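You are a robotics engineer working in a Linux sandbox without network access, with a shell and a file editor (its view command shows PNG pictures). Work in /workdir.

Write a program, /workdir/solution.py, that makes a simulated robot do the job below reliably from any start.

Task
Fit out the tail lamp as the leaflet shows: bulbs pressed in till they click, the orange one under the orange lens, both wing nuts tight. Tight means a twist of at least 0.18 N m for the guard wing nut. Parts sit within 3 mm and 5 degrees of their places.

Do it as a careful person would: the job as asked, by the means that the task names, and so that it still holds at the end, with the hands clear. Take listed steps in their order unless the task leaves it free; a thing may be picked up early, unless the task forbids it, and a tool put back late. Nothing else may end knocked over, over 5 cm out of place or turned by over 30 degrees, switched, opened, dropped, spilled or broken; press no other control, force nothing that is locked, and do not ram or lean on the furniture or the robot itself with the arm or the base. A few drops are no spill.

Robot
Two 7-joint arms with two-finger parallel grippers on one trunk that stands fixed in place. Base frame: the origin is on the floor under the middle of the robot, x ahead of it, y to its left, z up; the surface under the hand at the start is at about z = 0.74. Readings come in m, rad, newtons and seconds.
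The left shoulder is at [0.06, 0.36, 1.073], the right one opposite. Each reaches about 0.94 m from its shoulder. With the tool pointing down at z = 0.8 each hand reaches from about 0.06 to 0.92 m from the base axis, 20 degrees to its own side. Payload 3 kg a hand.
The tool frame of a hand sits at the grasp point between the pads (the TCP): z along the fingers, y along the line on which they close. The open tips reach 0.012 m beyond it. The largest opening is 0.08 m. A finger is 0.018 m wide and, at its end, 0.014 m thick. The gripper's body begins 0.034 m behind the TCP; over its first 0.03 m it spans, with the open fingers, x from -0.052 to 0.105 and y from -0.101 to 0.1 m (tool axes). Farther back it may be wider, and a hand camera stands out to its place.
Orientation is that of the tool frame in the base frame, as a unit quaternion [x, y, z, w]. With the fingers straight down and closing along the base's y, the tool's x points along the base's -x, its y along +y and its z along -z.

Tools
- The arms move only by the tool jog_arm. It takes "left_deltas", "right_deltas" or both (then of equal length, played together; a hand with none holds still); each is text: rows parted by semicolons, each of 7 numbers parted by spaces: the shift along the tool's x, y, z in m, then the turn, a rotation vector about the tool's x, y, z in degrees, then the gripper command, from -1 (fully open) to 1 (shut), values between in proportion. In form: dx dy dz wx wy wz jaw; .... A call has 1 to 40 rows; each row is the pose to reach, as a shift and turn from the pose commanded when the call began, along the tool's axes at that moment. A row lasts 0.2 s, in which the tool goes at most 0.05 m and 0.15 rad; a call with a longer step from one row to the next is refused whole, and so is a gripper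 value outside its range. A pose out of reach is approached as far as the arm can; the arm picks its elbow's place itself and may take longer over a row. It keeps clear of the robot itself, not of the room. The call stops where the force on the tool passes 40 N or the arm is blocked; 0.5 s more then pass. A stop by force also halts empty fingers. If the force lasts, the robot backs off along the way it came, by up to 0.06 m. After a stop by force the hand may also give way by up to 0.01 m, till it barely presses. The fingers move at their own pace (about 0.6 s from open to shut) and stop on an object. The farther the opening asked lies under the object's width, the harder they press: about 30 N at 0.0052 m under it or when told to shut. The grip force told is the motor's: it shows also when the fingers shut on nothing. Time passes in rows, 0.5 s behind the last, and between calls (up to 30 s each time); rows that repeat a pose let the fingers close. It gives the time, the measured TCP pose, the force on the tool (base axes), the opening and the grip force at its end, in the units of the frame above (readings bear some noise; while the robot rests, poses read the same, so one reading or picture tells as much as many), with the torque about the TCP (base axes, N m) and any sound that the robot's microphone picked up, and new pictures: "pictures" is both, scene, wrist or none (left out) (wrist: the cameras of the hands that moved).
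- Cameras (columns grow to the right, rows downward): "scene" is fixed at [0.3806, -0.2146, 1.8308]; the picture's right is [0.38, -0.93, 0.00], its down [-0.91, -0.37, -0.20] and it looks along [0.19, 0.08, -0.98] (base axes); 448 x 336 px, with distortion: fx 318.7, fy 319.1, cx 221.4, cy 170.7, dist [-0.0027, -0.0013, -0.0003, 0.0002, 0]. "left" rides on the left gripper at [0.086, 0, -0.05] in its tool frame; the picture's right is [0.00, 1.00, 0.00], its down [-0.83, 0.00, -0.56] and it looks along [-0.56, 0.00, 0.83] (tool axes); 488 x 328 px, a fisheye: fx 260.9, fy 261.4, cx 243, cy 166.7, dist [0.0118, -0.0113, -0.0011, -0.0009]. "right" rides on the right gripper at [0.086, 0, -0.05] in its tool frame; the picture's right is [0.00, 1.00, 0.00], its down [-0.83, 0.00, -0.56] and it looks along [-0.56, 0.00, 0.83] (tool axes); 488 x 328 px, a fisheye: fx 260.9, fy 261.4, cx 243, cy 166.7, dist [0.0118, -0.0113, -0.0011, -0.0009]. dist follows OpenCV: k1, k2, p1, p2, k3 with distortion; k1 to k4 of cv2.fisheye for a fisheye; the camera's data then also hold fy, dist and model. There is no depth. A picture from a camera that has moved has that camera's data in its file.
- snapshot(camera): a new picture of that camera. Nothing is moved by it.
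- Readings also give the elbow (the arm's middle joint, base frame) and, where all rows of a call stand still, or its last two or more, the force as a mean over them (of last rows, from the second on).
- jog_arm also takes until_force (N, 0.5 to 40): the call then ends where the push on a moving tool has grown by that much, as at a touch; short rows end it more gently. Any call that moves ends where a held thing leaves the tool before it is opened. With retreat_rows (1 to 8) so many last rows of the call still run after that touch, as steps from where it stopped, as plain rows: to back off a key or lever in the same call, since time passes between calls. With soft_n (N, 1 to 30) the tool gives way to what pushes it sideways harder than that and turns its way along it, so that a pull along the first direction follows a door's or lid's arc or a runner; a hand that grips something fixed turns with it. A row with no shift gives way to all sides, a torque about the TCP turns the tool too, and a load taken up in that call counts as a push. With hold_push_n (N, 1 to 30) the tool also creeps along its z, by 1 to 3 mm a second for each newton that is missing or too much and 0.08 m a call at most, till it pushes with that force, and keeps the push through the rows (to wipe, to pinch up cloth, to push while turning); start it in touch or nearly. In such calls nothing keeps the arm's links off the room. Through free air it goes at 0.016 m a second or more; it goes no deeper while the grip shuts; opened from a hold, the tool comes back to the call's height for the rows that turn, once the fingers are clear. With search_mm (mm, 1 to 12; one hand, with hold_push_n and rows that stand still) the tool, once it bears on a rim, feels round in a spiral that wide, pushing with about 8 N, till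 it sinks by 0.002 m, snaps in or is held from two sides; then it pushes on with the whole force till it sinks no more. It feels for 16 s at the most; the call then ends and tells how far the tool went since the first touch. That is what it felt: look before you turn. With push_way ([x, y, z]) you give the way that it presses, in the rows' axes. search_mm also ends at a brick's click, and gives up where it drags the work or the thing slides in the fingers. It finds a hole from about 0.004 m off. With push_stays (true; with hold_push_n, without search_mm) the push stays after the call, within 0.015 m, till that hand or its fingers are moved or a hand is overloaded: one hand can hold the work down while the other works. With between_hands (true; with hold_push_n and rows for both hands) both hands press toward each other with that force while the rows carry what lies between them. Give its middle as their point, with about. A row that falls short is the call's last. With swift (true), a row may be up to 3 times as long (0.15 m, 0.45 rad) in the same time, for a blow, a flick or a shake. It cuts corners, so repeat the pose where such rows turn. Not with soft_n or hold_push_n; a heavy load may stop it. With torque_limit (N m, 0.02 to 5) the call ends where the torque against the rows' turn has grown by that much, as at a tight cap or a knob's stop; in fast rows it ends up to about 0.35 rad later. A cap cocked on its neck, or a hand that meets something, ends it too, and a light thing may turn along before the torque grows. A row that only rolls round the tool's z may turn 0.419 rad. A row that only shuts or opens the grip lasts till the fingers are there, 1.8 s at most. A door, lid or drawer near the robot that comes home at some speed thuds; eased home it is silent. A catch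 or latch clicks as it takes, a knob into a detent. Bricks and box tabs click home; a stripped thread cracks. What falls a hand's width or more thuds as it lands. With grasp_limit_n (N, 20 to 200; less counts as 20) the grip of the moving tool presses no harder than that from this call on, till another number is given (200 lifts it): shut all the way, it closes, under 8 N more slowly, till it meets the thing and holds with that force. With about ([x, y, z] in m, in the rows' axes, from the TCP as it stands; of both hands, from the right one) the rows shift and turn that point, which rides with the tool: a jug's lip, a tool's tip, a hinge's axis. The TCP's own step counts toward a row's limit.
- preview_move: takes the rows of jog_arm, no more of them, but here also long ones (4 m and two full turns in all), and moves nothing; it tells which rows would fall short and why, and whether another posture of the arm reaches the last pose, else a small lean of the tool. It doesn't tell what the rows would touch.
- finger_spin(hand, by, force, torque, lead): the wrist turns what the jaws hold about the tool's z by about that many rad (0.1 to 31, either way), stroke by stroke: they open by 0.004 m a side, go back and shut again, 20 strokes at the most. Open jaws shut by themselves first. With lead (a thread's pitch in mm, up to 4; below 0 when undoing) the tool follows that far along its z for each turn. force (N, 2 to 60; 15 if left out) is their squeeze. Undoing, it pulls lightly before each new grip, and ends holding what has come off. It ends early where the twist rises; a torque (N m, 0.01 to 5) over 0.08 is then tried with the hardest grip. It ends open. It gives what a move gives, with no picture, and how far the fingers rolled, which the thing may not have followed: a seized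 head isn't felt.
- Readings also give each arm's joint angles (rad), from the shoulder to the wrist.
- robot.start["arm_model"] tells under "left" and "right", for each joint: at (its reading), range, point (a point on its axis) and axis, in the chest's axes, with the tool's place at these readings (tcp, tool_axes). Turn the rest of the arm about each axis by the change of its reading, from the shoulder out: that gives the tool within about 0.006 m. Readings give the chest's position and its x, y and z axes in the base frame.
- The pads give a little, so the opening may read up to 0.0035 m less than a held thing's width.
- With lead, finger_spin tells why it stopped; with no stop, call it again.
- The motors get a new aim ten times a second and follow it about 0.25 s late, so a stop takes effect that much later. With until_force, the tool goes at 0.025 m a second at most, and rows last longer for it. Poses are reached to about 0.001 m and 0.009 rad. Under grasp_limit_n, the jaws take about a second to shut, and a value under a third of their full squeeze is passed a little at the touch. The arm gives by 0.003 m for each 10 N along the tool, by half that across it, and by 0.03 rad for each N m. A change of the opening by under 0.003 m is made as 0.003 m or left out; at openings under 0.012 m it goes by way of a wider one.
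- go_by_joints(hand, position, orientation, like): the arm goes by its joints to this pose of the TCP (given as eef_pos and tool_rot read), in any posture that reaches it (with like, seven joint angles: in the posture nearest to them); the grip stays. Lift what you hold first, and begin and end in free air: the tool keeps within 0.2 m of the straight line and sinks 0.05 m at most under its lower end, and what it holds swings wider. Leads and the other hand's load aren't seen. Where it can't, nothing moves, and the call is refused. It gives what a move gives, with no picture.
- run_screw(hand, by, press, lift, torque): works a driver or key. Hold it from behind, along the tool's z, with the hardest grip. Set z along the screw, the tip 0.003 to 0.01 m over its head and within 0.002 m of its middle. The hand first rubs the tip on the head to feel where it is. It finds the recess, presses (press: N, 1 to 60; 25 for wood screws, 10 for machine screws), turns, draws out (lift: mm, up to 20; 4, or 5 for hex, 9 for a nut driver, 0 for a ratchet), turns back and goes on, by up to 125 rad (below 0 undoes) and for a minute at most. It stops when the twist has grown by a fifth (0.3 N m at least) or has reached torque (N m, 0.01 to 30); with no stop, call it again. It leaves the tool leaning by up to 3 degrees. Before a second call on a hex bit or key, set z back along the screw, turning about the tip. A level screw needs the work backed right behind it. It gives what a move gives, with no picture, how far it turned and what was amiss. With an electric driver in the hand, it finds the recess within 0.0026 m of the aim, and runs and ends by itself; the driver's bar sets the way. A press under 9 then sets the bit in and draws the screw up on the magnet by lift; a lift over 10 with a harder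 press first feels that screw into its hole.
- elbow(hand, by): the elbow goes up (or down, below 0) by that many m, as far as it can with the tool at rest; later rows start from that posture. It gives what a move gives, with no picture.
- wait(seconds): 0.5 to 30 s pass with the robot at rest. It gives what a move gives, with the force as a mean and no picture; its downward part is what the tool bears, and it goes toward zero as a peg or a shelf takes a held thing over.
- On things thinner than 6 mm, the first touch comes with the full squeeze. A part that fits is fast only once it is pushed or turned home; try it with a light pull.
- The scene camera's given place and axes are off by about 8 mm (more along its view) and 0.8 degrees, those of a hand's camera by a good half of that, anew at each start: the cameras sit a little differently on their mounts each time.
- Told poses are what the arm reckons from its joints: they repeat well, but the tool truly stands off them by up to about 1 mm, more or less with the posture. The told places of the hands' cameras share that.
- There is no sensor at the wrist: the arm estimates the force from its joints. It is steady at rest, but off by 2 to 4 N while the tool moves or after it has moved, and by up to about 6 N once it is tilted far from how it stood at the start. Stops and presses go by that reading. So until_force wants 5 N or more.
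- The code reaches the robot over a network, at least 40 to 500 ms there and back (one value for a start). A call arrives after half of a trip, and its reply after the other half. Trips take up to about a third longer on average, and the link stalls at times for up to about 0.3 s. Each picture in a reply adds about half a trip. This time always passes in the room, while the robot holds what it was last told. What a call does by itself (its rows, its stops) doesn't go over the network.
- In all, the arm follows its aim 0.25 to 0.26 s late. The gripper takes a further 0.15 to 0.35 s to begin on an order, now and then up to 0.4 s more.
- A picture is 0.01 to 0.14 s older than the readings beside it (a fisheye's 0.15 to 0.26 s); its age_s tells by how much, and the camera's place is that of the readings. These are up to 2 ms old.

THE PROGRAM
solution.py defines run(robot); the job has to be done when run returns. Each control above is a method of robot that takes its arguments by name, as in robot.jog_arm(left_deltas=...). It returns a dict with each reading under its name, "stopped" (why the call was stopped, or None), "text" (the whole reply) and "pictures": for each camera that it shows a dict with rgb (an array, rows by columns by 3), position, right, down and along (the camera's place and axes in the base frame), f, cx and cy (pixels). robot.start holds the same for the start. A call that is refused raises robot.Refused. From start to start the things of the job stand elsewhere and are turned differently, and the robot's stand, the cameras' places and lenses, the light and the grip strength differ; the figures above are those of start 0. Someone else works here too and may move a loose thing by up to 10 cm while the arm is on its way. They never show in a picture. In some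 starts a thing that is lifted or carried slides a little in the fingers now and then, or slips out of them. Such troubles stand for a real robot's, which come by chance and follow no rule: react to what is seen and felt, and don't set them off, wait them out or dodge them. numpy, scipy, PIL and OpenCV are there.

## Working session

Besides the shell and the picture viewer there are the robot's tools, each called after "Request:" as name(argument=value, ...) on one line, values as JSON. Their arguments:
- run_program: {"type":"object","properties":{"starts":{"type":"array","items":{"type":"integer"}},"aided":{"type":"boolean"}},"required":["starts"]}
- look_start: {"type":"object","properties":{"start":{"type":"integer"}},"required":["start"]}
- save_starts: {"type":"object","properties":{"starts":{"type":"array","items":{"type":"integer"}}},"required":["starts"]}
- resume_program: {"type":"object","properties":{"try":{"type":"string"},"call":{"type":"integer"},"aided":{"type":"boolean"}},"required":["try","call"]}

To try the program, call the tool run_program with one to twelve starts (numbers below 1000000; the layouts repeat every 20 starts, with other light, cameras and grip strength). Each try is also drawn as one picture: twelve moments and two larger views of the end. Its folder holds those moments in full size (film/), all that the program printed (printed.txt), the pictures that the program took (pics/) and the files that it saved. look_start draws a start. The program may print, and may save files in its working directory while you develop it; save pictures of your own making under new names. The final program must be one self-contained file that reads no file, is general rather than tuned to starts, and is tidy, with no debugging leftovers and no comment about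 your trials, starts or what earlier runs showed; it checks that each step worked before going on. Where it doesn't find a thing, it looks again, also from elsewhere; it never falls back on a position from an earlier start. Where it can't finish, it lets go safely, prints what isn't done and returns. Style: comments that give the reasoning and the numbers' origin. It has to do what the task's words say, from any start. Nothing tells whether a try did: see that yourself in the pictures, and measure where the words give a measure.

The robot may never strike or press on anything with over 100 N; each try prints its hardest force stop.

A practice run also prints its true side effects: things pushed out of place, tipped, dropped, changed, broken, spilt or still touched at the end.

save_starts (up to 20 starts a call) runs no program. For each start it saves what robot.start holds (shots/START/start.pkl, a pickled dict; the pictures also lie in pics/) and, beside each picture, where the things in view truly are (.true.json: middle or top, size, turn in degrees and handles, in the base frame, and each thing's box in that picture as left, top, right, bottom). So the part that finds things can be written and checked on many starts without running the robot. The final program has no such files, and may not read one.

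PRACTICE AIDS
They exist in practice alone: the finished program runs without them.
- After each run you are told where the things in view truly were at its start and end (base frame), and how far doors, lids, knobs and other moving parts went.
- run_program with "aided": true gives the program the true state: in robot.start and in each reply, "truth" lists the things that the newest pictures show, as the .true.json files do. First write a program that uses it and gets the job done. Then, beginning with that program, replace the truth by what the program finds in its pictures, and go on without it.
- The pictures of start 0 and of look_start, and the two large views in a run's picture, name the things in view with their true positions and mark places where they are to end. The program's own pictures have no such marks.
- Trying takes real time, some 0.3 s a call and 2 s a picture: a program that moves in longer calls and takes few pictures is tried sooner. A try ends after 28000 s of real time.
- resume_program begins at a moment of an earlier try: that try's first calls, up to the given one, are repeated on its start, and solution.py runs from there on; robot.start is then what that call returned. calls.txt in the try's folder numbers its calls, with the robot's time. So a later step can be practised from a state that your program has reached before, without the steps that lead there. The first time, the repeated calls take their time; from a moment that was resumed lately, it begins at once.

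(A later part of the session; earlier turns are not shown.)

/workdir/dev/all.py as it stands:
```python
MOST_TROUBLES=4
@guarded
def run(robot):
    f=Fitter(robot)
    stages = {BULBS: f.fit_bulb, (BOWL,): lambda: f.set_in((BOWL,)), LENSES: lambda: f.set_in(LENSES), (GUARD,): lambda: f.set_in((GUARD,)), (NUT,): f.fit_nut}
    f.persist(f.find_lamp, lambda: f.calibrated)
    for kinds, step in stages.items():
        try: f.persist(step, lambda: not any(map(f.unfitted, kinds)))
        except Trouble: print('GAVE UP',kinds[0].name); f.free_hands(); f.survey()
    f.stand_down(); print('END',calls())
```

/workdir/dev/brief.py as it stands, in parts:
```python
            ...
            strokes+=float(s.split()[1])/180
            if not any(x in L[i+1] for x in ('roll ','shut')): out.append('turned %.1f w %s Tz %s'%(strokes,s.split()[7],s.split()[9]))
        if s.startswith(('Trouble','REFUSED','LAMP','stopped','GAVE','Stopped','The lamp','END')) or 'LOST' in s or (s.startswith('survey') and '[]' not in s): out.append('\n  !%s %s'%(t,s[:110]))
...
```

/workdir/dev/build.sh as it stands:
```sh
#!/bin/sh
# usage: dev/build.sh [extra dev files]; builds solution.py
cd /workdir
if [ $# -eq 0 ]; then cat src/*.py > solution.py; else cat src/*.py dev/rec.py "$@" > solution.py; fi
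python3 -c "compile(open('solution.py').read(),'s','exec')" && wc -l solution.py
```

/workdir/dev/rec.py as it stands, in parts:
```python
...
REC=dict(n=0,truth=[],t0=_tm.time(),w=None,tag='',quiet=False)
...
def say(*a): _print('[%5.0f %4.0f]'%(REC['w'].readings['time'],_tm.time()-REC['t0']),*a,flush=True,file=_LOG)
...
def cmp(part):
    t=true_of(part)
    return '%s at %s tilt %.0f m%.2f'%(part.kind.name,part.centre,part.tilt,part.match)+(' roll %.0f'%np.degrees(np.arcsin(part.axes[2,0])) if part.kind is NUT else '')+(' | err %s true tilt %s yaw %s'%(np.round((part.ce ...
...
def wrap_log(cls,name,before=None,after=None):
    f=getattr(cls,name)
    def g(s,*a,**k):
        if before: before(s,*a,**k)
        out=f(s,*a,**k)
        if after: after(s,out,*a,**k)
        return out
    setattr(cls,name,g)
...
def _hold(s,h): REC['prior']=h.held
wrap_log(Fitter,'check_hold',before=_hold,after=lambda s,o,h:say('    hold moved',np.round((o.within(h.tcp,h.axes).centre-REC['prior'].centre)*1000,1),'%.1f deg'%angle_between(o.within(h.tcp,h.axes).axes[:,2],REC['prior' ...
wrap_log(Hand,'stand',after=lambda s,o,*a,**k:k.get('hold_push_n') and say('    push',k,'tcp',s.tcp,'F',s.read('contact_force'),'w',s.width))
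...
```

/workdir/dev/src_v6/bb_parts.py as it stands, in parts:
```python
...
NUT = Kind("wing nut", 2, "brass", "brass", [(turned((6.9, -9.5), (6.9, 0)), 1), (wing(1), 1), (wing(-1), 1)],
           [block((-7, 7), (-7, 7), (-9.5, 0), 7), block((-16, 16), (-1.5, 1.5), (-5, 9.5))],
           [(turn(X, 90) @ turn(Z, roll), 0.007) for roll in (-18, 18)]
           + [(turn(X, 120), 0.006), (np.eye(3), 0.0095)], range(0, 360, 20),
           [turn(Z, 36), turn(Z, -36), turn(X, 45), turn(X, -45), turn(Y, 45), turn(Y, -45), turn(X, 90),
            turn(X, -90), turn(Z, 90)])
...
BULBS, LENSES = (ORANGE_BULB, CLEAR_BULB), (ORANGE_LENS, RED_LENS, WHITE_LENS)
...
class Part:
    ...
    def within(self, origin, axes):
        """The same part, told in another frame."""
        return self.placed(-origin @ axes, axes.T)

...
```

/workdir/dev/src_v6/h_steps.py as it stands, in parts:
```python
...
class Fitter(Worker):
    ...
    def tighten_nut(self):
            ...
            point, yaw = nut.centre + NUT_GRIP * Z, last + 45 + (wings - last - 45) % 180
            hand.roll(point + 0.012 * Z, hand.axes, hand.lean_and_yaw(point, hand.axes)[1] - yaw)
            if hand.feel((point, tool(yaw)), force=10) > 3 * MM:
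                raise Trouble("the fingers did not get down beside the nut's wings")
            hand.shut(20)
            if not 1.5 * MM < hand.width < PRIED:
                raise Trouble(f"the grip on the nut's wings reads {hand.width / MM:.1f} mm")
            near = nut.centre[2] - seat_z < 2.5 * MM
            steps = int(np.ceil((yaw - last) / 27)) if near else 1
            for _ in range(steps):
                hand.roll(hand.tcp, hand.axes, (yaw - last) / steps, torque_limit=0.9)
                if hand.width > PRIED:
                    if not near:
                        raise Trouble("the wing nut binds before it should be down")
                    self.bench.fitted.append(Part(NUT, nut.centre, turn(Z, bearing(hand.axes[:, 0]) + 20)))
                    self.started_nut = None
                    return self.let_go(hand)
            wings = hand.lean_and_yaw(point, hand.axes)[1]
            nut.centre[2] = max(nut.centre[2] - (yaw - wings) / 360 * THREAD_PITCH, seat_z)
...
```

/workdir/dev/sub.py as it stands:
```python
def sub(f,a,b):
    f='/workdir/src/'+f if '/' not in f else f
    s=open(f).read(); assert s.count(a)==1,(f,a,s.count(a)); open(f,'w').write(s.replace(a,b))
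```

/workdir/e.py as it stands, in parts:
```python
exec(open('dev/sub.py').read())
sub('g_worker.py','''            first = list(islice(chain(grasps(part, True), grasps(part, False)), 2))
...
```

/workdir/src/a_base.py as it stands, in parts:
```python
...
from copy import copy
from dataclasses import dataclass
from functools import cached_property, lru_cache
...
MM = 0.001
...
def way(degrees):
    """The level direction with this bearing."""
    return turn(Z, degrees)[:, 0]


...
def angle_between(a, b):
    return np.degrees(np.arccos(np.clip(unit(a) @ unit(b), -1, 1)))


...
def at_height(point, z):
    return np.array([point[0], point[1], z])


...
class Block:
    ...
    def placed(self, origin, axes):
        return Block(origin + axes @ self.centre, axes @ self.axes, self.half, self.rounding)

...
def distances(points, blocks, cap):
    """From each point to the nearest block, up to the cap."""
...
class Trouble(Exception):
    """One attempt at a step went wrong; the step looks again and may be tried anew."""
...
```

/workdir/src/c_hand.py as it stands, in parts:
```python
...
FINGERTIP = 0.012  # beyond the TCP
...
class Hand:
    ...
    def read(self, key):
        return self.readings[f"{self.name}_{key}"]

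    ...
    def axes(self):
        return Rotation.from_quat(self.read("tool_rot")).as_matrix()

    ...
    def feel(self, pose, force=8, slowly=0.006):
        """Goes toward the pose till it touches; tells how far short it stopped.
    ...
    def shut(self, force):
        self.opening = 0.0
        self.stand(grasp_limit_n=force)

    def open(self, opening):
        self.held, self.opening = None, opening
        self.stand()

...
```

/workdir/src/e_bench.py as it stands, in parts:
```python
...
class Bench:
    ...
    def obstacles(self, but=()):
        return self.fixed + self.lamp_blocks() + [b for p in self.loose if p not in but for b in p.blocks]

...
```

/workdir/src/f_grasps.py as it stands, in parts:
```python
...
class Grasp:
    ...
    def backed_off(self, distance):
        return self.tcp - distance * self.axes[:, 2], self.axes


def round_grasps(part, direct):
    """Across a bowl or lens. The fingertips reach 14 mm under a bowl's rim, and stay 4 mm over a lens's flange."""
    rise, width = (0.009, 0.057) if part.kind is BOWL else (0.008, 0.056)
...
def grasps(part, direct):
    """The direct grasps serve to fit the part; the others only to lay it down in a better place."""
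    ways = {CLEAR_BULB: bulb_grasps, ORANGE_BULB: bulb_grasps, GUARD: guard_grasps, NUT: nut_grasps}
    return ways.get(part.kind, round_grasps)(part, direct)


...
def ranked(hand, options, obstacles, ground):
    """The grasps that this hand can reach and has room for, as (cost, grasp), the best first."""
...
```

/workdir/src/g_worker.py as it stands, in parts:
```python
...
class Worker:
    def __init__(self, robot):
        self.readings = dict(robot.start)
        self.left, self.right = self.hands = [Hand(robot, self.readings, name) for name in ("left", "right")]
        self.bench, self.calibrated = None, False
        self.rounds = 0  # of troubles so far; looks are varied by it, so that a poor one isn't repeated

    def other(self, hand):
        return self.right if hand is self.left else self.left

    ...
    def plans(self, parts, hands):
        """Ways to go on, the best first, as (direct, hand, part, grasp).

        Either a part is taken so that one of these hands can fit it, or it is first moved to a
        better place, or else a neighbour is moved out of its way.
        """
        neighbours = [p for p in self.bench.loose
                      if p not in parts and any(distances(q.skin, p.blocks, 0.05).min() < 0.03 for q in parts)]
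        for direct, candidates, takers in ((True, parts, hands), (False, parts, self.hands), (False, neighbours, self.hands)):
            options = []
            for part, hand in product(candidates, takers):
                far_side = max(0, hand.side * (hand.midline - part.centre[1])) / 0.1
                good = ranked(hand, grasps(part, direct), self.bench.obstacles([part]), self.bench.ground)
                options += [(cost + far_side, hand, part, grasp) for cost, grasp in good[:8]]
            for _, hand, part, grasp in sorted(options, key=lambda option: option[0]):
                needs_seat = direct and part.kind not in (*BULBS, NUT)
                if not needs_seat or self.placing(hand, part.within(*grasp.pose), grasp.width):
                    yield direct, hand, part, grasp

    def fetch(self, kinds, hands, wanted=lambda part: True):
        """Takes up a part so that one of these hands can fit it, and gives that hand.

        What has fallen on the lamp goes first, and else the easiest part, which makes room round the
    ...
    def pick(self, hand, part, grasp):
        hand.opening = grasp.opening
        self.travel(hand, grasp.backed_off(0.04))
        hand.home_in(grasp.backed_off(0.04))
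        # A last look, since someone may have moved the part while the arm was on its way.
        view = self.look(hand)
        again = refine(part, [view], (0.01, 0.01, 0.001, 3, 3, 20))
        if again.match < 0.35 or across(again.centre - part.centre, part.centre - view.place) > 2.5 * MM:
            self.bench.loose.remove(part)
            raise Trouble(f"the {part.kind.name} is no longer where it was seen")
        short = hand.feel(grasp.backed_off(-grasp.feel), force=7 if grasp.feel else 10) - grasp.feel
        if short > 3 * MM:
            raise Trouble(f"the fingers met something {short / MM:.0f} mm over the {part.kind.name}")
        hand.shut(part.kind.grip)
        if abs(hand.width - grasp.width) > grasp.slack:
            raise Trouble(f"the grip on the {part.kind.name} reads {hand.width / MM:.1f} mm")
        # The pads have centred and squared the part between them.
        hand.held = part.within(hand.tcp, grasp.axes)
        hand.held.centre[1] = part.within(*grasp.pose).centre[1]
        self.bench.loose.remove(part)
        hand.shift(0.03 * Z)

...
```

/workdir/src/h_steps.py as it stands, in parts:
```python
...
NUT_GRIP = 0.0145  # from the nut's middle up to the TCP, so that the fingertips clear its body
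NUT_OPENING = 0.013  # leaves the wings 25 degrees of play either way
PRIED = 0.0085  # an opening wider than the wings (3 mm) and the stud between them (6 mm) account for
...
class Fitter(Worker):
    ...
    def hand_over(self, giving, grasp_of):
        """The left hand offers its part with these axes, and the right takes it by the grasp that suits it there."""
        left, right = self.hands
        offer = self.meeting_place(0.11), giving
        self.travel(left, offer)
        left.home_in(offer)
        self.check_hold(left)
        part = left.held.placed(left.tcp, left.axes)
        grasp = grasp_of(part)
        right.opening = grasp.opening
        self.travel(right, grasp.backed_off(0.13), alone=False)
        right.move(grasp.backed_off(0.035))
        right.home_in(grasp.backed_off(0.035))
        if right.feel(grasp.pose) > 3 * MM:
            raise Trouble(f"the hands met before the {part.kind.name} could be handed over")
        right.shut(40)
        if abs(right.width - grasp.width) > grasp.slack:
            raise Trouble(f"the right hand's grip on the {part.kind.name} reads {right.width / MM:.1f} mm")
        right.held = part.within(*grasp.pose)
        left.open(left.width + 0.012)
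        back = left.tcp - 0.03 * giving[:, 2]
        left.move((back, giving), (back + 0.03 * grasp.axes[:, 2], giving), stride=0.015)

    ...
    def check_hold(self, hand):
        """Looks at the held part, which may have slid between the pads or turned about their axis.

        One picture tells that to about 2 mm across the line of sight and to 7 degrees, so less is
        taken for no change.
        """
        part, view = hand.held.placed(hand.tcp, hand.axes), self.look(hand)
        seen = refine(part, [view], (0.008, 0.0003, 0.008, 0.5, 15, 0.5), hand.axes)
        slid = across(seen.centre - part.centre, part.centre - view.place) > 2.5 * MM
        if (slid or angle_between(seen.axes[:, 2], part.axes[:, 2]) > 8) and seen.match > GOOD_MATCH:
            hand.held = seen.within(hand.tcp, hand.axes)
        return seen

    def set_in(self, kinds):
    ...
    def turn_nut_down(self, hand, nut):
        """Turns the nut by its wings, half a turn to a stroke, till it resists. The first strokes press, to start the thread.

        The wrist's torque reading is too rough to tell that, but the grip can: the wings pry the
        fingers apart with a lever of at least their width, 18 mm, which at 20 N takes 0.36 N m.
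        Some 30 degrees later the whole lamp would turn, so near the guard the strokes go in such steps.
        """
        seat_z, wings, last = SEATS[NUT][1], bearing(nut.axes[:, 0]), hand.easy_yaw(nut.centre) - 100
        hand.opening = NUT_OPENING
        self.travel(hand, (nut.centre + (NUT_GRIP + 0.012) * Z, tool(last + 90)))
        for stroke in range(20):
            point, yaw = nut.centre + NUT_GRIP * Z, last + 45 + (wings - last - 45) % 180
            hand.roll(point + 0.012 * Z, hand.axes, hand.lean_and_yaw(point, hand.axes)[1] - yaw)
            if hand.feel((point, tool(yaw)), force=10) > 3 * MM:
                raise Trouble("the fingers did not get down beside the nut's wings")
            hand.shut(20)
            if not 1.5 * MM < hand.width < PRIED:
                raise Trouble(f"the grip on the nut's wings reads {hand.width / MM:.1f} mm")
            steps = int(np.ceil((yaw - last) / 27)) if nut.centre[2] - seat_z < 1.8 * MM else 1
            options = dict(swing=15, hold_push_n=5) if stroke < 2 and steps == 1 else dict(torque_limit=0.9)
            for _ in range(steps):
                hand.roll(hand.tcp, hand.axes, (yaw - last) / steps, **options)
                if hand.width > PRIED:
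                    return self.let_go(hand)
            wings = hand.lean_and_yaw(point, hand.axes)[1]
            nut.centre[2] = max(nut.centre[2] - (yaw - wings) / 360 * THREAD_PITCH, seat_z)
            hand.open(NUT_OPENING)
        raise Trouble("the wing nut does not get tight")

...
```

```bash
cd /workdir && cp -r src dev/src_v7 && cat > e1.py <<'E'
exec(open('dev/sub.py').read())
sub('src/h_steps.py','''        self.check_hold(left)
        part = left.held''','''        part = left.held''')
sub('src/h_steps.py','''            hand.held = seen.within(hand.tcp, hand.axes)
        return seen
''','''            hand.held = seen.within(hand.tcp, hand.axes)
''')
sub('src/h_steps.py','''            point, yaw = nut.centre + NUT_GRIP * Z, last + 45 + (wings - last - 45) % 180
''','''            near, height = nut.centre[2] - seat_z < 1.8 * MM, nut.centre[2] + NUT_GRIP
            # Fingertips that shut at the very height of the stud's tip would wedge on its edge.
            height = min(height, ON_STUD - 1.8 * MM) if near else max(height, ON_STUD + 1.8 * MM)
            point, yaw = at_height(nut.centre, height), last + 45 + (wings - last - 45) % 180
''')
sub('src/h_steps.py','''            steps = int(np.ceil((yaw - last) / 27)) if nut.centre[2] - seat_z < 1.8 * MM else 1
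            options = dict(swing=15, hold_push_n=5) if stroke < 2 and steps == 1 else dict(torque_limit=0.9)
''','''            steps = int(np.ceil((yaw - last) / 27)) if near else 1
            options = dict(swing=15, hold_push_n=5) if stroke < 2 and not near else dict(torque_limit=0.9)
''')
sub('src/h_steps.py','''NUT_OPENING = 0.013''','''ON_STUD = 0.812 + FINGERTIP  # the TCP's height when the fingertips are level with the stud's tip
NUT_OPENING = 0.013''')
sub('src/g_worker.py','''        Either a part is taken so that one of these hands can fit it, or it is first moved to a
        better place, or else a neighbour is moved out of its way.
        """
        neighbours = [p for p in self.bench.loose
                      if p not in parts and any(distances(q.skin, p.blocks, 0.05).min() < 0.03 for q in parts)]
        for direct, candidates, takers in ((True, parts, hands), (False, parts, self.hands), (False, neighbours, self.hands)):
            options = []
            for part, hand in product(candidates, takers):
                far_side = max(0, hand.side * (hand.midline - part.centre[1])) / 0.1
                good = ranked(hand, grasps(part, direct), self.bench.obstacles([part]), self.bench.ground)
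                options += [(cost + far_side, hand, part, grasp) for cost, grasp in good[:8]]
            for _, hand, part, grasp in sorted(options, key=lambda option: option[0]):
                needs_seat = direct and part.kind not in (*BULBS, NUT)
''','''        Either a part is taken so that one of these hands can fit it, or it is first moved to a
        better place, which costs as much as a gap of only 2 mm, or else a neighbour is moved away.
        """
        neighbours = [p for p in self.bench.loose
                      if p not in parts and any(distances(q.skin, p.blocks, 0.05).min() < 0.03 for q in parts)]
        tiers = ((0, 4, parts, hands), (4, 14, parts, self.hands), (14, np.inf, neighbours, self.hands))
        options = []
        for price, next_price, candidates, takers in tiers:
            for part, hand in product(candidates, takers):
                far_side = max(0, hand.side * (hand.midline - part.centre[1])) / 0.1
                ways = [replace(g, cost=g.cost + price + far_side + 6 * sum(map(g.resembles, self.failed)))
                        for g in grasps(part, direct=not price)]
                good = ranked(hand, ways, self.bench.obstacles([part]), self.bench.ground)
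                options += [(cost, not price, hand, part, grasp) for cost, grasp in good[:8]]
            options.sort(key=lambda option: option[0])
            while options and options[0][0] < next_price:
                _, direct, hand, part, grasp = options.pop(0)
                needs_seat = direct and part.kind not in (*BULBS, NUT)
''')
sub('src/g_worker.py','''        short = hand.feel(grasp.backed_off(-grasp.feel), force=7 if grasp.feel else 10) - grasp.feel
        if short > 3 * MM:
            raise Trouble(f"the fingers met something {short / MM:.0f} mm over the {part.kind.name}")
        hand.shut(part.kind.grip)
        if abs(hand.width - grasp.width) > grasp.slack:
            raise Trouble(f"the grip on the {part.kind.name} reads {hand.width / MM:.1f} mm")
''','''        short = hand.feel(grasp.backed_off(-grasp.feel), force=7 if grasp.feel else 10) - grasp.feel
        if short > 3 * MM:
            self.failed.append(grasp)
            raise Trouble(f"the fingers met something {short / MM:.0f} mm over the {part.kind.name}")
        hand.shut(part.kind.grip)
        if abs(hand.width - grasp.width) > grasp.slack:
            self.failed.append(grasp)
            raise Trouble(f"the grip on the {part.kind.name} reads {hand.width / MM:.1f} mm")
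''')
sub('src/g_worker.py','''so that a poor one isn't repeated
''','''so that a poor one isn't repeated
        self.failed = []  # the grasps that went wrong, which count against those like them
''')
sub('src/f_grasps.py','''        return self.tcp - distance * self.axes[:, 2], self.axes
''','''        return self.tcp - distance * self.axes[:, 2], self.axes

    def resembles(self, other):
        return np.linalg.norm(self.tcp - other.tcp) < 0.007 and abs(self.axes[:, 1] @ other.axes[:, 1]) > 0.85
''')
sub('src/a_base.py','from dataclasses import dataclass','from dataclasses import dataclass, replace')
sub('dev/rec.py','''wrap_log(Fitter,'check_hold',before=_hold,after=lambda s,o,h:say('    hold moved',np.round((o.within(h.tcp,h.axes).centre-REC['prior'].centre)*1000,1),'%.1f deg'%angle_between(o.within(h.tcp,h.axes).axes[:,2],REC['prior'].axes[:,2]),cmp(o)))''',
'''wrap_log(Fitter,'check_hold',before=_hold,after=lambda s,o,h:say('    hold moved',np.round((h.held.centre-REC['prior'].centre)*1000,1),'%.1f deg'%angle_between(h.held.axes[:,2],REC['prior'].axes[:,2]),cmp(h.held.placed(h.tcp,h.axes))))''')
E
python3 e1.py && dev/build.sh && cat t12.py | head -80; grep -h "^\[.*lamp \[" runs/031_*/log.txt
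```

```text
1766 solution.py
exec(open('dev/ld.py').read())
START=pickle.load(open(sorted(glob.glob('shots/*/start.pkl'))[0],'rb'))
class Mock:
    Refused=KeyError
    def __init__(s): s.start=START; s.r=dict(START); s.n=0; s.grip=0.02
    def setpose(s,n,p,R,j=None):
        h=getattr(s.w,n); s.r[n+'_eef_pos']=list(p); s.r[n+'_tool_rot']=Rotation.from_matrix(R).as_quat()
        if j is None:
            j=h.posture((np.array(p),R))
            if j is None: print('   !! unreachable',n,p,angle_between(R[:,2],-Z)); j=s.r[n+'_joint angles']
        s.r[n+'_joint angles']=j
        if abs(j[4])>1.9 or j[5]<-0.1 or abs(j[2])>0.1: print('   ! posture',n,np.degrees(j).round(),np.array(p))
    def jog_arm(s,**k):
        s.n+=1
        for n in ('left','right'):
            if n+'_deltas' in k:
                h=getattr(s.w,n); row=np.array(k[n+'_deltas'].split(';')[-1].split(),float)
                s.setpose(n,h.tcp+h.axes@row[:3],h.axes@Rotation.from_rotvec(row[3:6],degrees=True).as_matrix())
                s.r[n+'_gripper_width']=(1-row[6])*0.04 if row[6]<0.999 else (s.grip if h.width>s.grip+0.001 and not h.held else h.width)
        return dict(s.r)
    def go_by_joints(s,hand,position,orientation,like):
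        s.n+=1; s.setpose(hand,position,Rotation.from_quat(orientation).as_matrix(),np.array(like)); return dict(s.r)
class F(Fitter):
    def look(s,h): return type('V',(),dict(place=h.tcp+h.axes@CAMERA_AT))
    def survey(s):
        for hand in s.hands:
            for x,y,pitch in SURVEY_LOOKS[hand.name]: s.look_at(hand,s.bench.lamp.at(x,y,BOARD_Z),0.28,0,pitch)
    def inspect(s,hand,part):
        s.close_views(hand,part)
        if part.kind is NUT and 3<part.tilt<30:
            part.axes=frame(part.axes[:,0],Z); part.centre[2]=s.bench.surface(part.centre)+0.0095
        elif part.kind is NUT and part.tilt>30 and part.hull[:,2].min()-s.bench.surface(part.centre)>0.0005: part.centre[2]-=part.hull[:,2].min()-s.bench.surface(part.centre)
        return [p for p in s.bench.loose if level_distance(p.centre,part.centre)<0.06]
    def pick(s,hand,part,g):
        hand.robot.grip=g.width; s.log+=' '+part.kind.name[:5]+'/'+hand.name[0]+'%.0f,%.0f'%(g.width*1000,angle_between(g.axes[:,2],-Z))
        super().pick(hand,part,g)
    def lay_down(s,h,n,a=None):
        t=time.time(); super().lay_down(h,n,a); p=s.bench.loose[-1]; s.log+='>(%.2f,%.2f t%.0f %.1fs)'%(*(p.centre-s.bench.lamp.middle)[:2],p.tilt,time.time()-t)
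    def hand_over(s,giving,f):
        s.right.robot.grip=0.031 if f is by_tips else 0.019; super().hand_over(giving,f)
    def plug_in(s):
        h=s.right; seat,pl=s.bench.seat(h.held.kind),s.placing(h,h.held,h.width); s.lower(h,pl.pose,0.008); s.bench.fitted.append(seat); s.let_go(h,0.007); return True
    def fit_nut(s):
        seat=s.bench.seat(NUT); s.stand_nut_up(s.nearer_hand(seat)); h=s.fetch((NUT,),[s.nearer_hand(seat)],standing); s.lower(h,(seat.at(0.02*Z),tool(-90*h.side))); s.let_go(h); s.close_views(h,seat); s.bench.fitted.append(seat)
def refine(p,*a): return Part(p.kind,p.centre,p.axes,1.0)
Hand.look=lambda s:None
def bowl_shows(*a): return True
Part.filled=lambda s,v:1
def find_blade(*a): return BLADE_TIP*Z,np.eye(180)[40]
for f in sorted(glob.glob('v/state_*.pkl')):
    if len(sys.argv)>1 and f[8:-4] not in sys.argv[1:]: continue
    H,yaw,ps=pickle.load(open(f,'rb')); m=Mock(); w=m.w=F(m); w.log=''; t0=time.time()
    w.bench=Bench(Lamp(H,yaw)); w.left.midline=w.right.midline=H[1]; w.bench.loose=[Part(KINDS[k],c,a) for k,c,a in ps]; w.survey()
    for kinds,step in {BULBS:w.fit_bulb,(BOWL,):lambda:w.set_in((BOWL,)),LENSES:lambda:w.set_in(LENSES),(GUARD,):lambda:w.set_in((GUARD,)),(NUT,):w.fit_nut}.items():
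        try:
            while any(map(w.unfitted,kinds)): step()
        except Trouble as e: w.log+=' TROUBLE %s'%e; w.left.held=w.right.held=None
        w.log+=' |'; w.log=__import__('re').sub(r' (clear|orang|bowl|red l|white)/[lr]\d+,\d+(?=[ |])','',w.log)
    print(f[8:-4],'%.0fs %d calls'%(time.time()-t0,m.n),w.log,flush=True)
[   36   33] lamp [ 0.6538 -0.0306  0.7736] -0.09 bias [0.7701 1.1874 0.    ]
[   38   34] lamp [ 0.6034 -0.0809  0.7736] -0.11 bias [-0.0571  0.0536  0.    ]
[   34   32] lamp [ 0.6025 -0.0297  0.7736] 0.15 bias [ 0.3398 -0.9222  0.    ]
[   36   33] lamp [ 0.5527 -0.0302  0.7736] -0.17 bias [-0.2632  0.4729  0.    ]
[   41   35] lamp [ 0.5534 -0.0299  0.7736] -0.1 bias [-0.0105  1.2628  0.    ]
[   33   30] lamp [ 0.5528 -0.0293  0.7736] 0.08 bias [-0.2615 -0.4382  0.    ]
```

```bash
cd /workdir && ls v/state_*.pkl | wc -l && (timeout 550 python3 t12.py 1 2 3 4 5 6 7 9 > v/m1.txt 2>&1 & timeout 550 python3 t12.py 10 11 12 15 16 17 18 19 > v/m2.txt 2>&1; wait); cat v/m1.txt v/m2.txt | grep -v posture | cut -c1-420
```

```text
16
1 22s 375 calls  | | | guard/r16,10>(0.13,-0.20 t0 0.2s) guard/r14,0 | wing /l17,9>(-0.13,0.16 t10 1.1s) wing /l14,0 wing /l17,9>(0.13,-0.20 t10 1.1s) wing /r14,0 |
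2 24s 377 calls  clear/l19,0>(-0.13,0.16 t90 0.9s) | | | guard/l14,0 | wing /l17,9>(-0.18,-0.04 t10 1.3s) wing /l14,0 wing /l17,0>(0.13,-0.20 t10 1.0s) wing /r14,0 |
3 21s 361 calls  | | | guard/r14,0 | wing /l17,9>(-0.13,0.16 t10 1.1s) wing /l14,0 wing /l17,0>(0.12,-0.20 t10 1.0s) wing /r14,0 |
4 23s 378 calls  | | orang/r56,0>(0.12,-0.04 t16 0.7s) | guard/r14,0 | wing /l17,9>(0.13,0.16 t10 0.8s) wing /l14,0 wing /l17,0>(0.13,0.16 t10 0.8s) wing /r14,0 |
5 23s 430 calls  clear/l19,0>(-0.13,0.32 t90 0.9s) clear/l19,0>(-0.13,0.32 t90 0.8s) orang/l18,12>(-0.13,0.24 t90 0.7s) | | | guard/r16,34>(-0.18,0.12 t0 0.3s) guard/l14,0 | wing /l17,9>(-0.13,0.16 t10 0.9s) wing /l14,0 wing /l20,24>(0.12,0.20 t90 0.6s) wing /l17,9>(0.13,-0.20 t10 0.9s) wing /r14,0 |
6 21s 388 calls  orang/l19,0>(-0.13,0.32 t90 0.8s) | | | guard/l16,16>(-0.18,0.00 t0 0.3s) guard/l14,0 | wing /l17,9>(-0.13,0.16 t10 1.3s) wing /l14,0 wing /l17,0>(0.12,-0.20 t10 1.0s) wing /r14,0 |
7 22s 391 calls  | | | guard/l16,16>(-0.18,0.00 t0 0.3s) guard/l14,0 | wing /l17,9>(-0.13,0.16 t10 1.2s) wing /l14,0 wing /l20,0>(0.13,0.20 t90 0.8s) wing /l17,9>(0.12,-0.20 t10 0.9s) wing /r14,0 |
9 42s 484 calls  clear/l19,0>(-0.13,0.24 t90 0.8s) clear/l45,0>(-0.13,0.32 t90 0.9s) | | | guard/r16,10>(0.12,-0.20 t0 0.2s) guard/r14,0 | wing /l20,0>(0.13,0.20 t90 0.9s) wing /l17,9>(-0.13,0.16 t10 1.0s) wing /l14,0 wing /l20,0>(0.13,0.20 t73 1.1s) wing /l20,0>(0.13,0.16 t73 1.1s) wing /l20,0>(0.13,0.16 t73 1.0s) wing /l20,0>(0.13,0.16 t73 1.0s) wing /l20,0>(0.13,0.16 t73 1.0s) wing /l20,0>(0.13,0.16 t73 0.9s) wing
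10 31s 429 calls  clear/l19,0>(-0.13,0.20 t90 0.9s) clear/l19,0>(-0.13,0.32 t124 0.9s) clear/l18,12>(-0.13,0.24 t90 0.8s) orang/l45,0>(-0.13,0.24 t90 1.0s) | | | guard/r16,13>(0.12,-0.24 t0 0.1s) guard/r14,0 | wing /l17,9>(-0.13,0.16 t10 1.2s) wing /l14,0 wing /l17,9>(0.12,-0.20 t10 1.1s) wing /r14,0 |
11 25s 390 calls  | | white/l56,0>(0.13,0.08 t25 1.0s) | guard/r16,13>(0.12,-0.24 t0 0.1s) guard/r14,0 | wing /l17,9>(-0.13,0.16 t10 1.2s) wing /l14,0 wing /l17,9>(0.12,-0.20 t10 1.0s) wing /r14,0 |
12 21s 400 calls  orang/l19,0>(-0.13,0.24 t68 1.0s) clear/l19,0>(-0.13,0.28 t122 0.9s) | | | guard/r16,25>(0.13,-0.24 t0 0.2s) guard/r14,0 | wing /l17,9>(-0.13,0.16 t10 0.9s) wing /l14,0 wing /l17,18>(0.13,-0.20 t10 1.0s) wing /r14,0 |
15 29s 429 calls  clear/l19,12>(0.13,0.28 t124 0.7s) orang/l18,0>(-0.13,0.24 t90 0.8s) clear/l18,12>(-0.13,0.28 t90 0.7s) clear/l18,0>(-0.13,0.24 t90 0.8s) | | | guard/r14,0 | wing /l17,9>(-0.13,0.16 t10 1.0s) wing /l14,0 wing /l20,0>(0.13,0.20 t90 0.6s) wing /l17,9>(0.12,-0.20 t10 0.9s) wing /r14,0 |
16 28s 424 calls  clear/l18,12>(-0.13,0.28 t90 0.6s) orang/l45,0>(-0.13,0.20 t90 0.6s) clear/l18,12>(-0.13,0.24 t90 0.7s) | | | guard/r14,0 | wing /l20,8>(0.12,0.20 t90 0.7s) wing /l17,9>(-0.13,0.16 t10 1.2s) wing /l14,0 wing /l20,0>(0.12,0.16 t90 0.8s) wing /l17,9>(0.13,-0.20 t10 1.1s) wing /r14,0 |
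17 26s 379 calls  clear/l19,0>(-0.13,0.32 t90 0.9s) orang/l19,0>(-0.13,0.32 t90 0.9s) clear/l18,12>(-0.13,0.32 t90 0.8s) | | | guard/r16,34>(-0.18,0.12 t0 0.3s) guard/l14,0 | wing /l17,9>(-0.13,0.16 t10 1.0s) wing /l14,0 TROUBLE there is no room to take the wing nut |
18 23s 377 calls  clear/l18,12>(-0.13,0.24 t90 0.7s) | | | guard/r14,0 | wing /l17,9>(-0.13,0.16 t10 1.2s) wing /l14,0 wing /l17,9>(0.12,-0.20 t10 1.0s) wing /r14,0 |
19 19s 370 calls  orang/l18,0>(-0.13,0.24 t90 0.8s) | | | guard/r14,0 | wing /l17,9>(0.12,0.16 t10 0.7s) wing /l14,0 wing /l17,9>(0.13,-0.20 t10 1.0s) wing /r14,0 |
```

```bash
cd /workdir && dev/build.sh dev/all.py
```

```text
1872 solution.py
```

Request:
run_program(starts=[30,27,39,24,31,37], aided=true)

```text
start 30: the program ran to its end; ended at 1389 s after 868 calls; force stops 1, the hardest at 40 N; side effects: none; picture: runs/032_start30/film.png
truly, at the start (base frame, m): lamp guard middle [0.82, -0.03, 0.771], turned -90.0 degrees; reflector bowl middle [0.493, -0.286, 0.751], turned 47.0 degrees; orange lens middle [0.715, -0.08, 0.767], turned -90.0 degrees; reflector bowl middle [0.595, -0.404, 0.763], turned 22.0 degrees; red lens middle [0.705, 0.134, 0.767], turned -6.0 degrees; reflector bowl middle [0.829, -0.275, 0.763], turned -19.0 degrees; red lens middle [0.711, -0.168, 0.767], turned 12.0 degrees; reflector bowl middle [0.748, -0.378, 0.763], turned -20.0 degrees; white lens middle [0.725, 0.034, 0.767], turned 163.0 degrees; orange bulb middle [0.653, 0.194, 0.762], turned -76.0 degrees; clear bulb middle [0.635, 0.318, 0.762], turned 161.0 degrees; clear bulb middle [0.535, 0.312, 0.757], turned 152.0 degrees; clear bulb middle [0.529, 0.226, 0.75], turned -76.0 degrees; guard wing nut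 middle [0.785, 0.208, 0.759], turned -50.0 degrees; guard wing nut middle [0.678, 0.348, 0.759], turned -116.0 degrees; tail lamp housing middle [0.599, -0.024, 0.782], turned -90.0 degrees
truly, at the end (base frame, m): lamp guard middle [0.603, -0.03, 0.814], turned -90.0 degrees; orange lens middle [0.603, 0.096, 0.801], turned -81.0 degrees; red lens middle [0.603, -0.072, 0.801], turned -18.0 degrees; red lens middle [0.603, 0.012, 0.801], turned 23.0 degrees; white lens middle [0.602, -0.155, 0.801], turned 151.0 degrees; guard wing nut middle [0.603, 0.146, 0.807], turned 63.0 degrees; guard wing nut middle [0.602, -0.206, 0.807], turned 88.0 degrees
END 865

start 27: the program ran to its end; ended at 1588 s after 816 calls; force stops 0; side effects: none; picture: runs/032_start27/film.png
truly, at the start (base frame, m): lamp guard middle [0.82, 0.02, 0.771], turned -90.0 degrees; reflector bowl middle [0.505, -0.362, 0.751], turned -14.0 degrees; orange lens middle [0.715, -0.03, 0.767], turned -90.0 degrees; reflector bowl middle [0.594, -0.344, 0.763], turned -135.0 degrees; red lens middle [0.714, 0.183, 0.767], turned -27.0 degrees; reflector bowl middle [0.822, -0.22, 0.763], turned 65.0 degrees; red lens middle [0.715, -0.13, 0.767], turned -90.0 degrees; reflector bowl middle [0.775, -0.339, 0.763], turned -116.0 degrees; white lens middle [0.715, 0.07, 0.767], turned -90.0 degrees; orange bulb middle [0.548, 0.326, 0.762], turned 162.0 degrees; clear bulb middle [0.449, 0.347, 0.75], turned -161.0 degrees; clear bulb middle [0.515, 0.261, 0.75], turned -21.0 degrees; clear bulb middle [0.642, 0.387, 0.762], turned 115.0 degrees; guard wing nut middle [0.767, 0.364, 0.759], turned -3.0 degrees; guard wing nut middle [0.727, 0.315, 0.759],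 turned 11.0 degrees; tail lamp housing middle [0.599, 0.026, 0.782], turned -90.0 degrees
truly, at the end (base frame, m): lamp guard middle [0.604, 0.022, 0.814], turned -90.0 degrees; orange lens middle [0.603, 0.148, 0.801], turned -120.0 degrees; red lens middle [0.604, 0.063, 0.801], turned -31.0 degrees; red lens middle [0.604, -0.021, 0.801], turned -86.0 degrees; white lens middle [0.605, -0.104, 0.801], turned -90.0 degrees; guard wing nut middle [0.603, 0.197, 0.807], turned -113.0 degrees; guard wing nut middle [0.605, -0.155, 0.807], turned 88.0 degrees
END 815

start 39: the program ran to its end; ended at 1341 s after 804 calls; force stops 0; side effects: none; picture: runs/032_start39/film.png
truly, at the start (base frame, m): lamp guard middle [0.77, -0.13, 0.771], turned -90.0 degrees; reflector bowl middle [0.46, -0.462, 0.751], turned -69.0 degrees; orange lens middle [0.665, -0.18, 0.767], turned -90.0 degrees; reflector bowl middle [0.545, -0.468, 0.763], turned -90.0 degrees; red lens middle [0.672, 0.051, 0.767], turned 3.0 degrees; reflector bowl middle [0.635, -0.38, 0.763], turned -90.0 degrees; red lens middle [0.657, -0.296, 0.767], turned 90.0 degrees; reflector bowl middle [0.634, -0.495, 0.763], turned -73.0 degrees; white lens middle [0.665, -0.08, 0.767], turned -90.0 degrees; orange bulb middle [0.57, 0.113, 0.762], turned -176.0 degrees; clear bulb middle [0.454, 0.19, 0.75], turned 54.0 degrees; clear bulb middle [0.591, 0.263, 0.762], turned 121.0 degrees; clear bulb middle [0.453, 0.06, 0.75], turned 9.0 degrees; guard wing nut middle [0.735, 0.135, 0.759], turned -2.0 degrees; guard wing nut middle [0.659, 0.257, 0.759], turned 40.0 degrees; tail lamp housing middle [0.549, -0.124, 0.782], turned -90.0 degrees
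truly, at the end (base frame, m): lamp guard middle [0.553, -0.13, 0.814], turned -90.0 degrees; orange lens middle [0.554, -0.004, 0.801], turned -126.0 degrees; red lens middle [0.554, -0.089, 0.801], turned 1.0 degrees; red lens middle [0.554, -0.172, 0.801], turned 90.0 degrees; white lens middle [0.553, -0.256, 0.801], turned -108.0 degrees; guard wing nut middle [0.554, 0.046, 0.807], turned -124.0 degrees; guard wing nut middle [0.553, -0.306, 0.807], turned 90.0 degrees
END 802

start 24: the program ran to its end; ended at 1445 s after 796 calls; force stops 0; side effects: none; picture: runs/032_start24/film.png
truly, at the start (base frame, m): lamp guard middle [0.77, -0.08, 0.771], turned -90.0 degrees; reflector bowl middle [0.462, -0.345, 0.751], turned -36.0 degrees; orange lens middle [0.646, -0.127, 0.767], turned 90.0 degrees; reflector bowl middle [0.584, -0.335, 0.763], turned 155.0 degrees; red lens middle [0.664, 0.099, 0.767], turned 71.0 degrees; reflector bowl middle [0.754, -0.379, 0.763], turned -44.0 degrees; red lens middle [0.665, -0.23, 0.767], turned -90.0 degrees; reflector bowl middle [0.637, -0.466, 0.763], turned 18.0 degrees; white lens middle [0.665, -0.03, 0.767], turned -90.0 degrees; orange bulb middle [0.597, 0.282, 0.762], turned -140.0 degrees; clear bulb middle [0.45, 0.072, 0.75], turned -49.0 degrees; clear bulb middle [0.459, -0.092, 0.75], turned -130.0 degrees; clear bulb middle [0.445, 0.032, 0.75], turned -82.0 degrees; guard wing nut middle [0.727, 0.309, 0.759], turned 103.0 degrees; guard wing nut middle [0.758, 0.18, 0.759], turned 174.0 degrees; tail lamp housing middle [0.549, -0.074, 0.782], turned -90.0 degrees
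truly, at the end (base frame, m): lamp guard middle [0.552, -0.079, 0.814], turned -90.0 degrees; orange lens middle [0.553, 0.046, 0.801], turned 45.0 degrees; red lens middle [0.553, -0.121, 0.801], turned 62.0 degrees; red lens middle [0.553, -0.037, 0.801], turned -86.0 degrees; white lens middle [0.552, -0.205, 0.801], turned -94.0 degrees; guard wing nut middle [0.552, -0.255, 0.807], turned 87.0 degrees; guard wing nut middle [0.553, 0.097, 0.807], turned -127.0 degrees
END 795

start 31: the program ran to its end; ended at 1517 s after 785 calls; force stops 0; side effects: none; picture: runs/032_start31/film.png
truly, at the start (base frame, m): lamp guard middle [0.82, -0.03, 0.771], turned -90.0 degrees; reflector bowl middle [0.504, -0.402, 0.751], turned 152.0 degrees; orange lens middle [0.707, -0.064, 0.767], turned 92.0 degrees; reflector bowl middle [0.598, -0.419, 0.763], turned -143.0 degrees; red lens middle [0.72, 0.158, 0.767], turned -73.0 degrees; reflector bowl middle [0.765, -0.313, 0.763], turned 115.0 degrees; red lens middle [0.715, -0.18, 0.767], turned -90.0 degrees; reflector bowl middle [0.685, -0.368, 0.763], turned -90.0 degrees; white lens middle [0.715, 0.02, 0.767], turned -90.0 degrees; orange bulb middle [0.565, 0.342, 0.762], turned -108.0 degrees; clear bulb middle [0.516, 0.225, 0.75], turned -99.0 degrees; clear bulb middle [0.615, 0.358, 0.762], turned -3.0 degrees; clear bulb middle [0.507, 0.277, 0.75], turned 153.0 degrees; guard wing nut middle [0.815, 0.261, 0.759], turned -151.0 degrees; guard wing nut middle [0.69, 0.272, 0.759], turned -25.0 degrees; tail lamp housing middle [0.599, -0.024, 0.782], turned -90.0 degrees
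truly, at the end (base frame, m): lamp guard middle [0.603, -0.031, 0.814], turned -90.0 degrees; orange lens middle [0.604, 0.095, 0.801], turned 50.0 degrees; red lens middle [0.604, 0.011, 0.801], turned -70.0 degrees; red lens middle [0.603, -0.073, 0.801], turned -85.0 degrees; white lens middle [0.603, -0.156, 0.801], turned -101.0 degrees; guard wing nut middle [0.602, -0.206, 0.807], turned 88.0 degrees; guard wing nut middle [0.603, 0.146, 0.807], turned -118.0 degrees
END 784

start 37: the program ran to its end; ended at 1522 s after 908 calls; force stops 0; side effects: none; picture: runs/032_start37/film.png
truly, at the start (base frame, m): lamp guard middle [0.87, -0.03, 0.771], turned -90.0 degrees; reflector bowl middle [0.561, -0.296, 0.751], turned 161.0 degrees; orange lens middle [0.765, -0.08, 0.767], turned -90.0 degrees; reflector bowl middle [0.699, -0.435, 0.762], turned -9.0 degrees; red lens middle [0.765, 0.12, 0.767], turned -90.0 degrees; reflector bowl middle [0.848, -0.333, 0.763], turned -71.0 degrees; red lens middle [0.765, -0.18, 0.767], turned -90.0 degrees; reflector bowl middle [0.734, -0.335, 0.763], turned -44.0 degrees; white lens middle [0.765, 0.02, 0.767], turned -90.0 degrees; orange bulb middle [0.63, 0.309, 0.762], turned -92.0 degrees; clear bulb middle [0.666, 0.272, 0.762], turned -45.0 degrees; clear bulb middle [0.536, 0.233, 0.75], turned -16.0 degrees; clear bulb middle [0.667, 0.316, 0.762], turned 163.0 degrees; guard wing nut middle [0.753, 0.273, 0.759], turned 16.0 degrees; guard wing nut middle [0.718, 0.37, 0.758], turned 158.0 degrees; tail lamp housing middle [0.649, -0.024, 0.782], turned -90.0 degrees
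truly, at the end (base frame, m): lamp guard middle [0.653, -0.029, 0.814], turned -90.0 degrees; orange lens middle [0.653, 0.097, 0.801], turned -119.0 degrees; red lens middle [0.653, -0.071, 0.801], turned -93.0 degrees; red lens middle [0.654, 0.013, 0.801], turned -88.0 degrees; white lens middle [0.653, -0.155, 0.801], turned -101.0 degrees; guard wing nut middle [0.652, 0.147, 0.807], turned 44.0 degrees; guard wing nut middle [0.653, -0.205, 0.807], turned 90.0 degrees
Trouble: the clear bulb is no longer where it was seen.
END 905
```

```bash
cd /workdir && sed -i "s/for x in ('roll ','shut')/for x in ('  roll ','shut')/" dev/brief.py && python3 dev/brief.py 032_start30 032_start27 032_start39 032_start24 032_start31 032_start37 | sed 's/REFUSED.*after call \([0-9]*\).\{32\}/REF \1/'
```

```text
032_start30 
  bulb 45[ 1.4 -0.6] 45[-0.6 -1.2] over 0.6 peck0.5 snap pressed z0.8036 
  !214 REF 132   1., 
  bulb 146[1. 0.8] 146[-2. -1.2] over -0.6 peck1.0 snap pressed z0.8025 
  bulb 10[2.2 0.2] 10[-0.6 0.6] over -0.1 peck0.7 snap pressed z0.8029 
  !426 REF 268   1., 
  bulb 163[ 1.4 -0. ] 163[-1.2 0.6] over -0.2 peck0.7 snap pressed z0.8028 bowl 0.1 bowl 0.3 
  !584 stopped: stopped in row 6 (right hand): the force on the tool passed its limit at 40 N (the readings are from  bowl 0.7 bowl 0.5 lens 0.4 lens 0.6 lens 0.5 lens 4.2 search[1 0 0] guard 15.7 search[0 1 0] 
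  !880 REF 57032.,   
  set_nut_o -7.6 nut seen [-0.8 -1.1 -0.4] err [-1.2 0.1 -0.4]  turned 13.3 w 0.01 Tz 0.41 nut seen [ 0.5 0.1 -1.3] err [-0.8 0.2 -1.3]  
  set_nut_o -8.7 nut seen [0.1 1.9 0.9] err [-0.5 1.  0.9]  turned 12.1 w 0.0105 Tz 0.34 nut seen [-0.4 -0.2 1.1] err [0. 0.8 1.3]  
  !1389 END 865 [ 1389 3886]
032_start27 
  bulb 5[ 0.6 -1.6] 5[-0.6 0.8] over -0.7 peck0.3 snap pressed z0.8021 
  bulb 159[ 0.8 -1.2] 159[-0.4 0.4] over 0.8 peck0.9 snap pressed z0.8036 
  bulb 3[ 0.8 -0.2] 3[-0.4 1.2] over -0.9 peck0.4 snap pressed z0.8023 
  !385 REF 204   1., 
  bulb 12[ 1. -0.8] 12[-0.2 0.6] over 0.9 peck0.5 snap pressed z0.8035 bowl -0.2 bowl 0.3 bowl -0.3 bowl 0.3 lens 0.4 lens 0.5 lens 0.5 lens 0.6 guard 17.2 search[2 1 0] 
  set_nut_o -7.7 nut seen [ 0.4 -0.6 -0.8] err [ 0.4 0.6 -0.8]  turned 13.3 w 0.0095 Tz 0.38 nut seen [-1.  1. -0.4] err [ 0.4 0.6 -0.4]  
  set_nut_o 0.6 search[ 1  2 -8] nut seen [ 2.2 2.3 -0.6] err [ 0.5 0.4 -0.6]  turned 12.1 w 0.0084 Tz 0.26 
  !1572 stopped: stopped in row 3 (right hand): the torque grew by the amount asked; the commanded pose is now the mea turned 12.2 w 0.0172 Tz 0.44 nut seen [-0.1 0.2 0.1] err [0.4 0.7 0.2]  
  !1588 END 815 [ 1588 4312]
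032_start39 
  !82 REF 49   1.,  
  bulb 11[ 0.4 -0.2] 10[-0.  1.2] over 0.1 peck0.5 snap pressed z0.8032 
  !160 REF 94   1.,  
  bulb 179[ 1.2 -0.4] 179[1.6 0.8] over 0.3 peck0.8 snap pressed z0.8033 
  bulb 174[0.2 0.2] 174[0.6 0.4] over 0.3 peck0.5 snap pressed z0.8032 
  bulb 11[-0.2 -0.6] 12[-0. -0.] over -0.6 peck0.2 snap pressed z0.8026 bowl 0.0 bowl -0.1 bowl 0.2 bowl 0.2 lens 0.6 lens 0.2 lens 0.6 lens 0.4 guard 15.6 search[0 1 0] 
  set_nut_o -1.3 search[ 0  0 -8] nut seen [ 0.3 -0.8 0.3] err [ 0.2 -0.1 0.3]  turned 13.4 w 0.012 Tz 0.55 nut seen [ 0.5 -0.1 -0.6] err [ 0.8 -0.2 -0.6]  
  set_nut_o -8.1 nut seen [0.2 1.2 0.1] err [-0.3 -0.  0.1]  turned 12.2 w 0.0144 Tz 0.72 nut seen [-0.7 -0.2 1. ] err [-1. -0.3 1.2]  
  !1341 END 802 [ 1341 3689]
032_start24 
  bulb 9[-0.6 -1. ] 9[-2.  0.6] over 1.4 peck1.1 snap pressed z0.8046 
  bulb 13[-0. -1.2] 11[-3.8 1. ] over 2.6 peck0.4 snap pressed z0.805 
  !282 REF 161 -33., 
  bulb 12[-0.2 -0.2] 13[-1.  1.6] over -0.2 peck0.5 snap pressed z0.8032 
  bulb 13[ 0.4 -1.6] 13[-0.8 0.4] over -0.4 peck1.1 snap pressed z0.8028 bowl 0.2 bowl 0.2 bowl 0.0 bowl 0.4 lens 0.5 lens 0.4 lens 3.9 search[-2  0  1] lens 0.3 guard 16.3 search[ 0 -1  9] search[-1  0  0] 
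  set_nut_o -7.8 nut seen [ 0.2 -1. -0.5] err [ 0.7 -0. -0.5]  turned 13.3 w 0.0086 Tz 0.27 nut seen [-0.3 0.7 -0.8] err [ 0.4 -0.3 -0.8]  
  set_nut_o -0.9 search[-2  1 -8] nut seen [-1.2 1.8 -0.7] err [ 0.7 -0.2 -0.7]  turned 12.2 w 0.011 Tz 0.62 nut seen [ 0.1 0.4 -0.1] err [-0.3 0.1 0.1]  
  !1444 END 795 [ 1444 3903]
032_start31 
  bulb 160[0.6 0.4] 161[-1.2 -0.6] over 0.2 peck0.3 snap pressed z0.8034 
  bulb 105[0.8 0.8] 104[-0.8 1. ] over 1.2 peck0.5 snap pressed z0.8041 
  !293 REF 159   1., 
  bulb 169[ 1.4 -1. ] 169[-0.2 -0.8] over 0.0 peck0.4 snap pressed z0.8029 
  bulb 0[0.8 0.6] 0[-0.8 -1. ] over -1.0 peck0.9 snap pressed z0.802 bowl 0.7 bowl 0.8 bowl 0.6 bowl 0.7 lens 0.6 lens 0.6 lens 0.4 lens 0.6 guard -0.1 
  set_nut_o -7.9 nut seen [ 0.5 -0.2 0.4] err [0.6 1.2 0.4]  turned 13.3 w 0.0099 Tz 0.48 nut seen [-0.1 -0.1 -0.2] err [ 0.5 1. -0.2]  
  set_nut_o -7.8 nut seen [0.1 1.2 0.2] err [0.2 0.5 0.2]  turned 12.2 w 0.0105 Tz 0.58 nut seen [-0.6 -0.2 0.8] err [0.6 0.3 1. ]  
  !1516 END 784 [ 1516 4264]
032_start37 
  !84 REF 50   2.,  
  bulb 102[ 0.4 -1. ] 102[-0.6 1.4] over 0.7 peck0.4 snap pressed z0.8037 
  !160 Trouble: the clear bulb is no longer where it was seen. 
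  !248 REF 148   1., 
  bulb 173[-0.4 -1.2] 173[-1.  1.6] over 1.1 peck0.3 snap pressed z0.8043 
  !363 REF 214   1., 
  bulb 53[-0.2 -0.8] 53[-0.6 1. ] over 1.6 peck0.7 snap pressed z0.8046 
  bulb 168[-0.4 -0.6] 168[-1.  1.4] over 0.9 peck0.6 snap pressed z0.8042 bowl 0.7 bowl 1.0 bowl -0.2 bowl 0.4 lens 0.6 
  !728 inspect right LOST red lens at [ 0.7639 -0.178   0.7675] tilt 0 m0.85 | err [-8.1 93.   0.5] true tilt 0 yaw - lens 0.5 lens 0.4 lens 4.6 search[-1  0  0] guard 12.4 search[ 1 -1  0] 
  set_nut_o -8.1 nut seen [-0.4 -1.4 -0.3] err [ 0.8 -0.2 -0.3]  turned 13.4 w 0.0116 Tz 0.65 nut seen [-0.9 1. -0.2] err [ 0.9 -0.2 -0.2]  
  set_nut_o -7.8 nut seen [ 0.7 2.4 -0.3] err [ 0.6 0.5 -0.3]  turned 12.2 w 0.0112 Tz 0.43 nut seen [ 0.2 -0.2 -0.6] err [ 0.8 0.3 -0.4]  
  !1522 END 905 [ 1522 3833]
```

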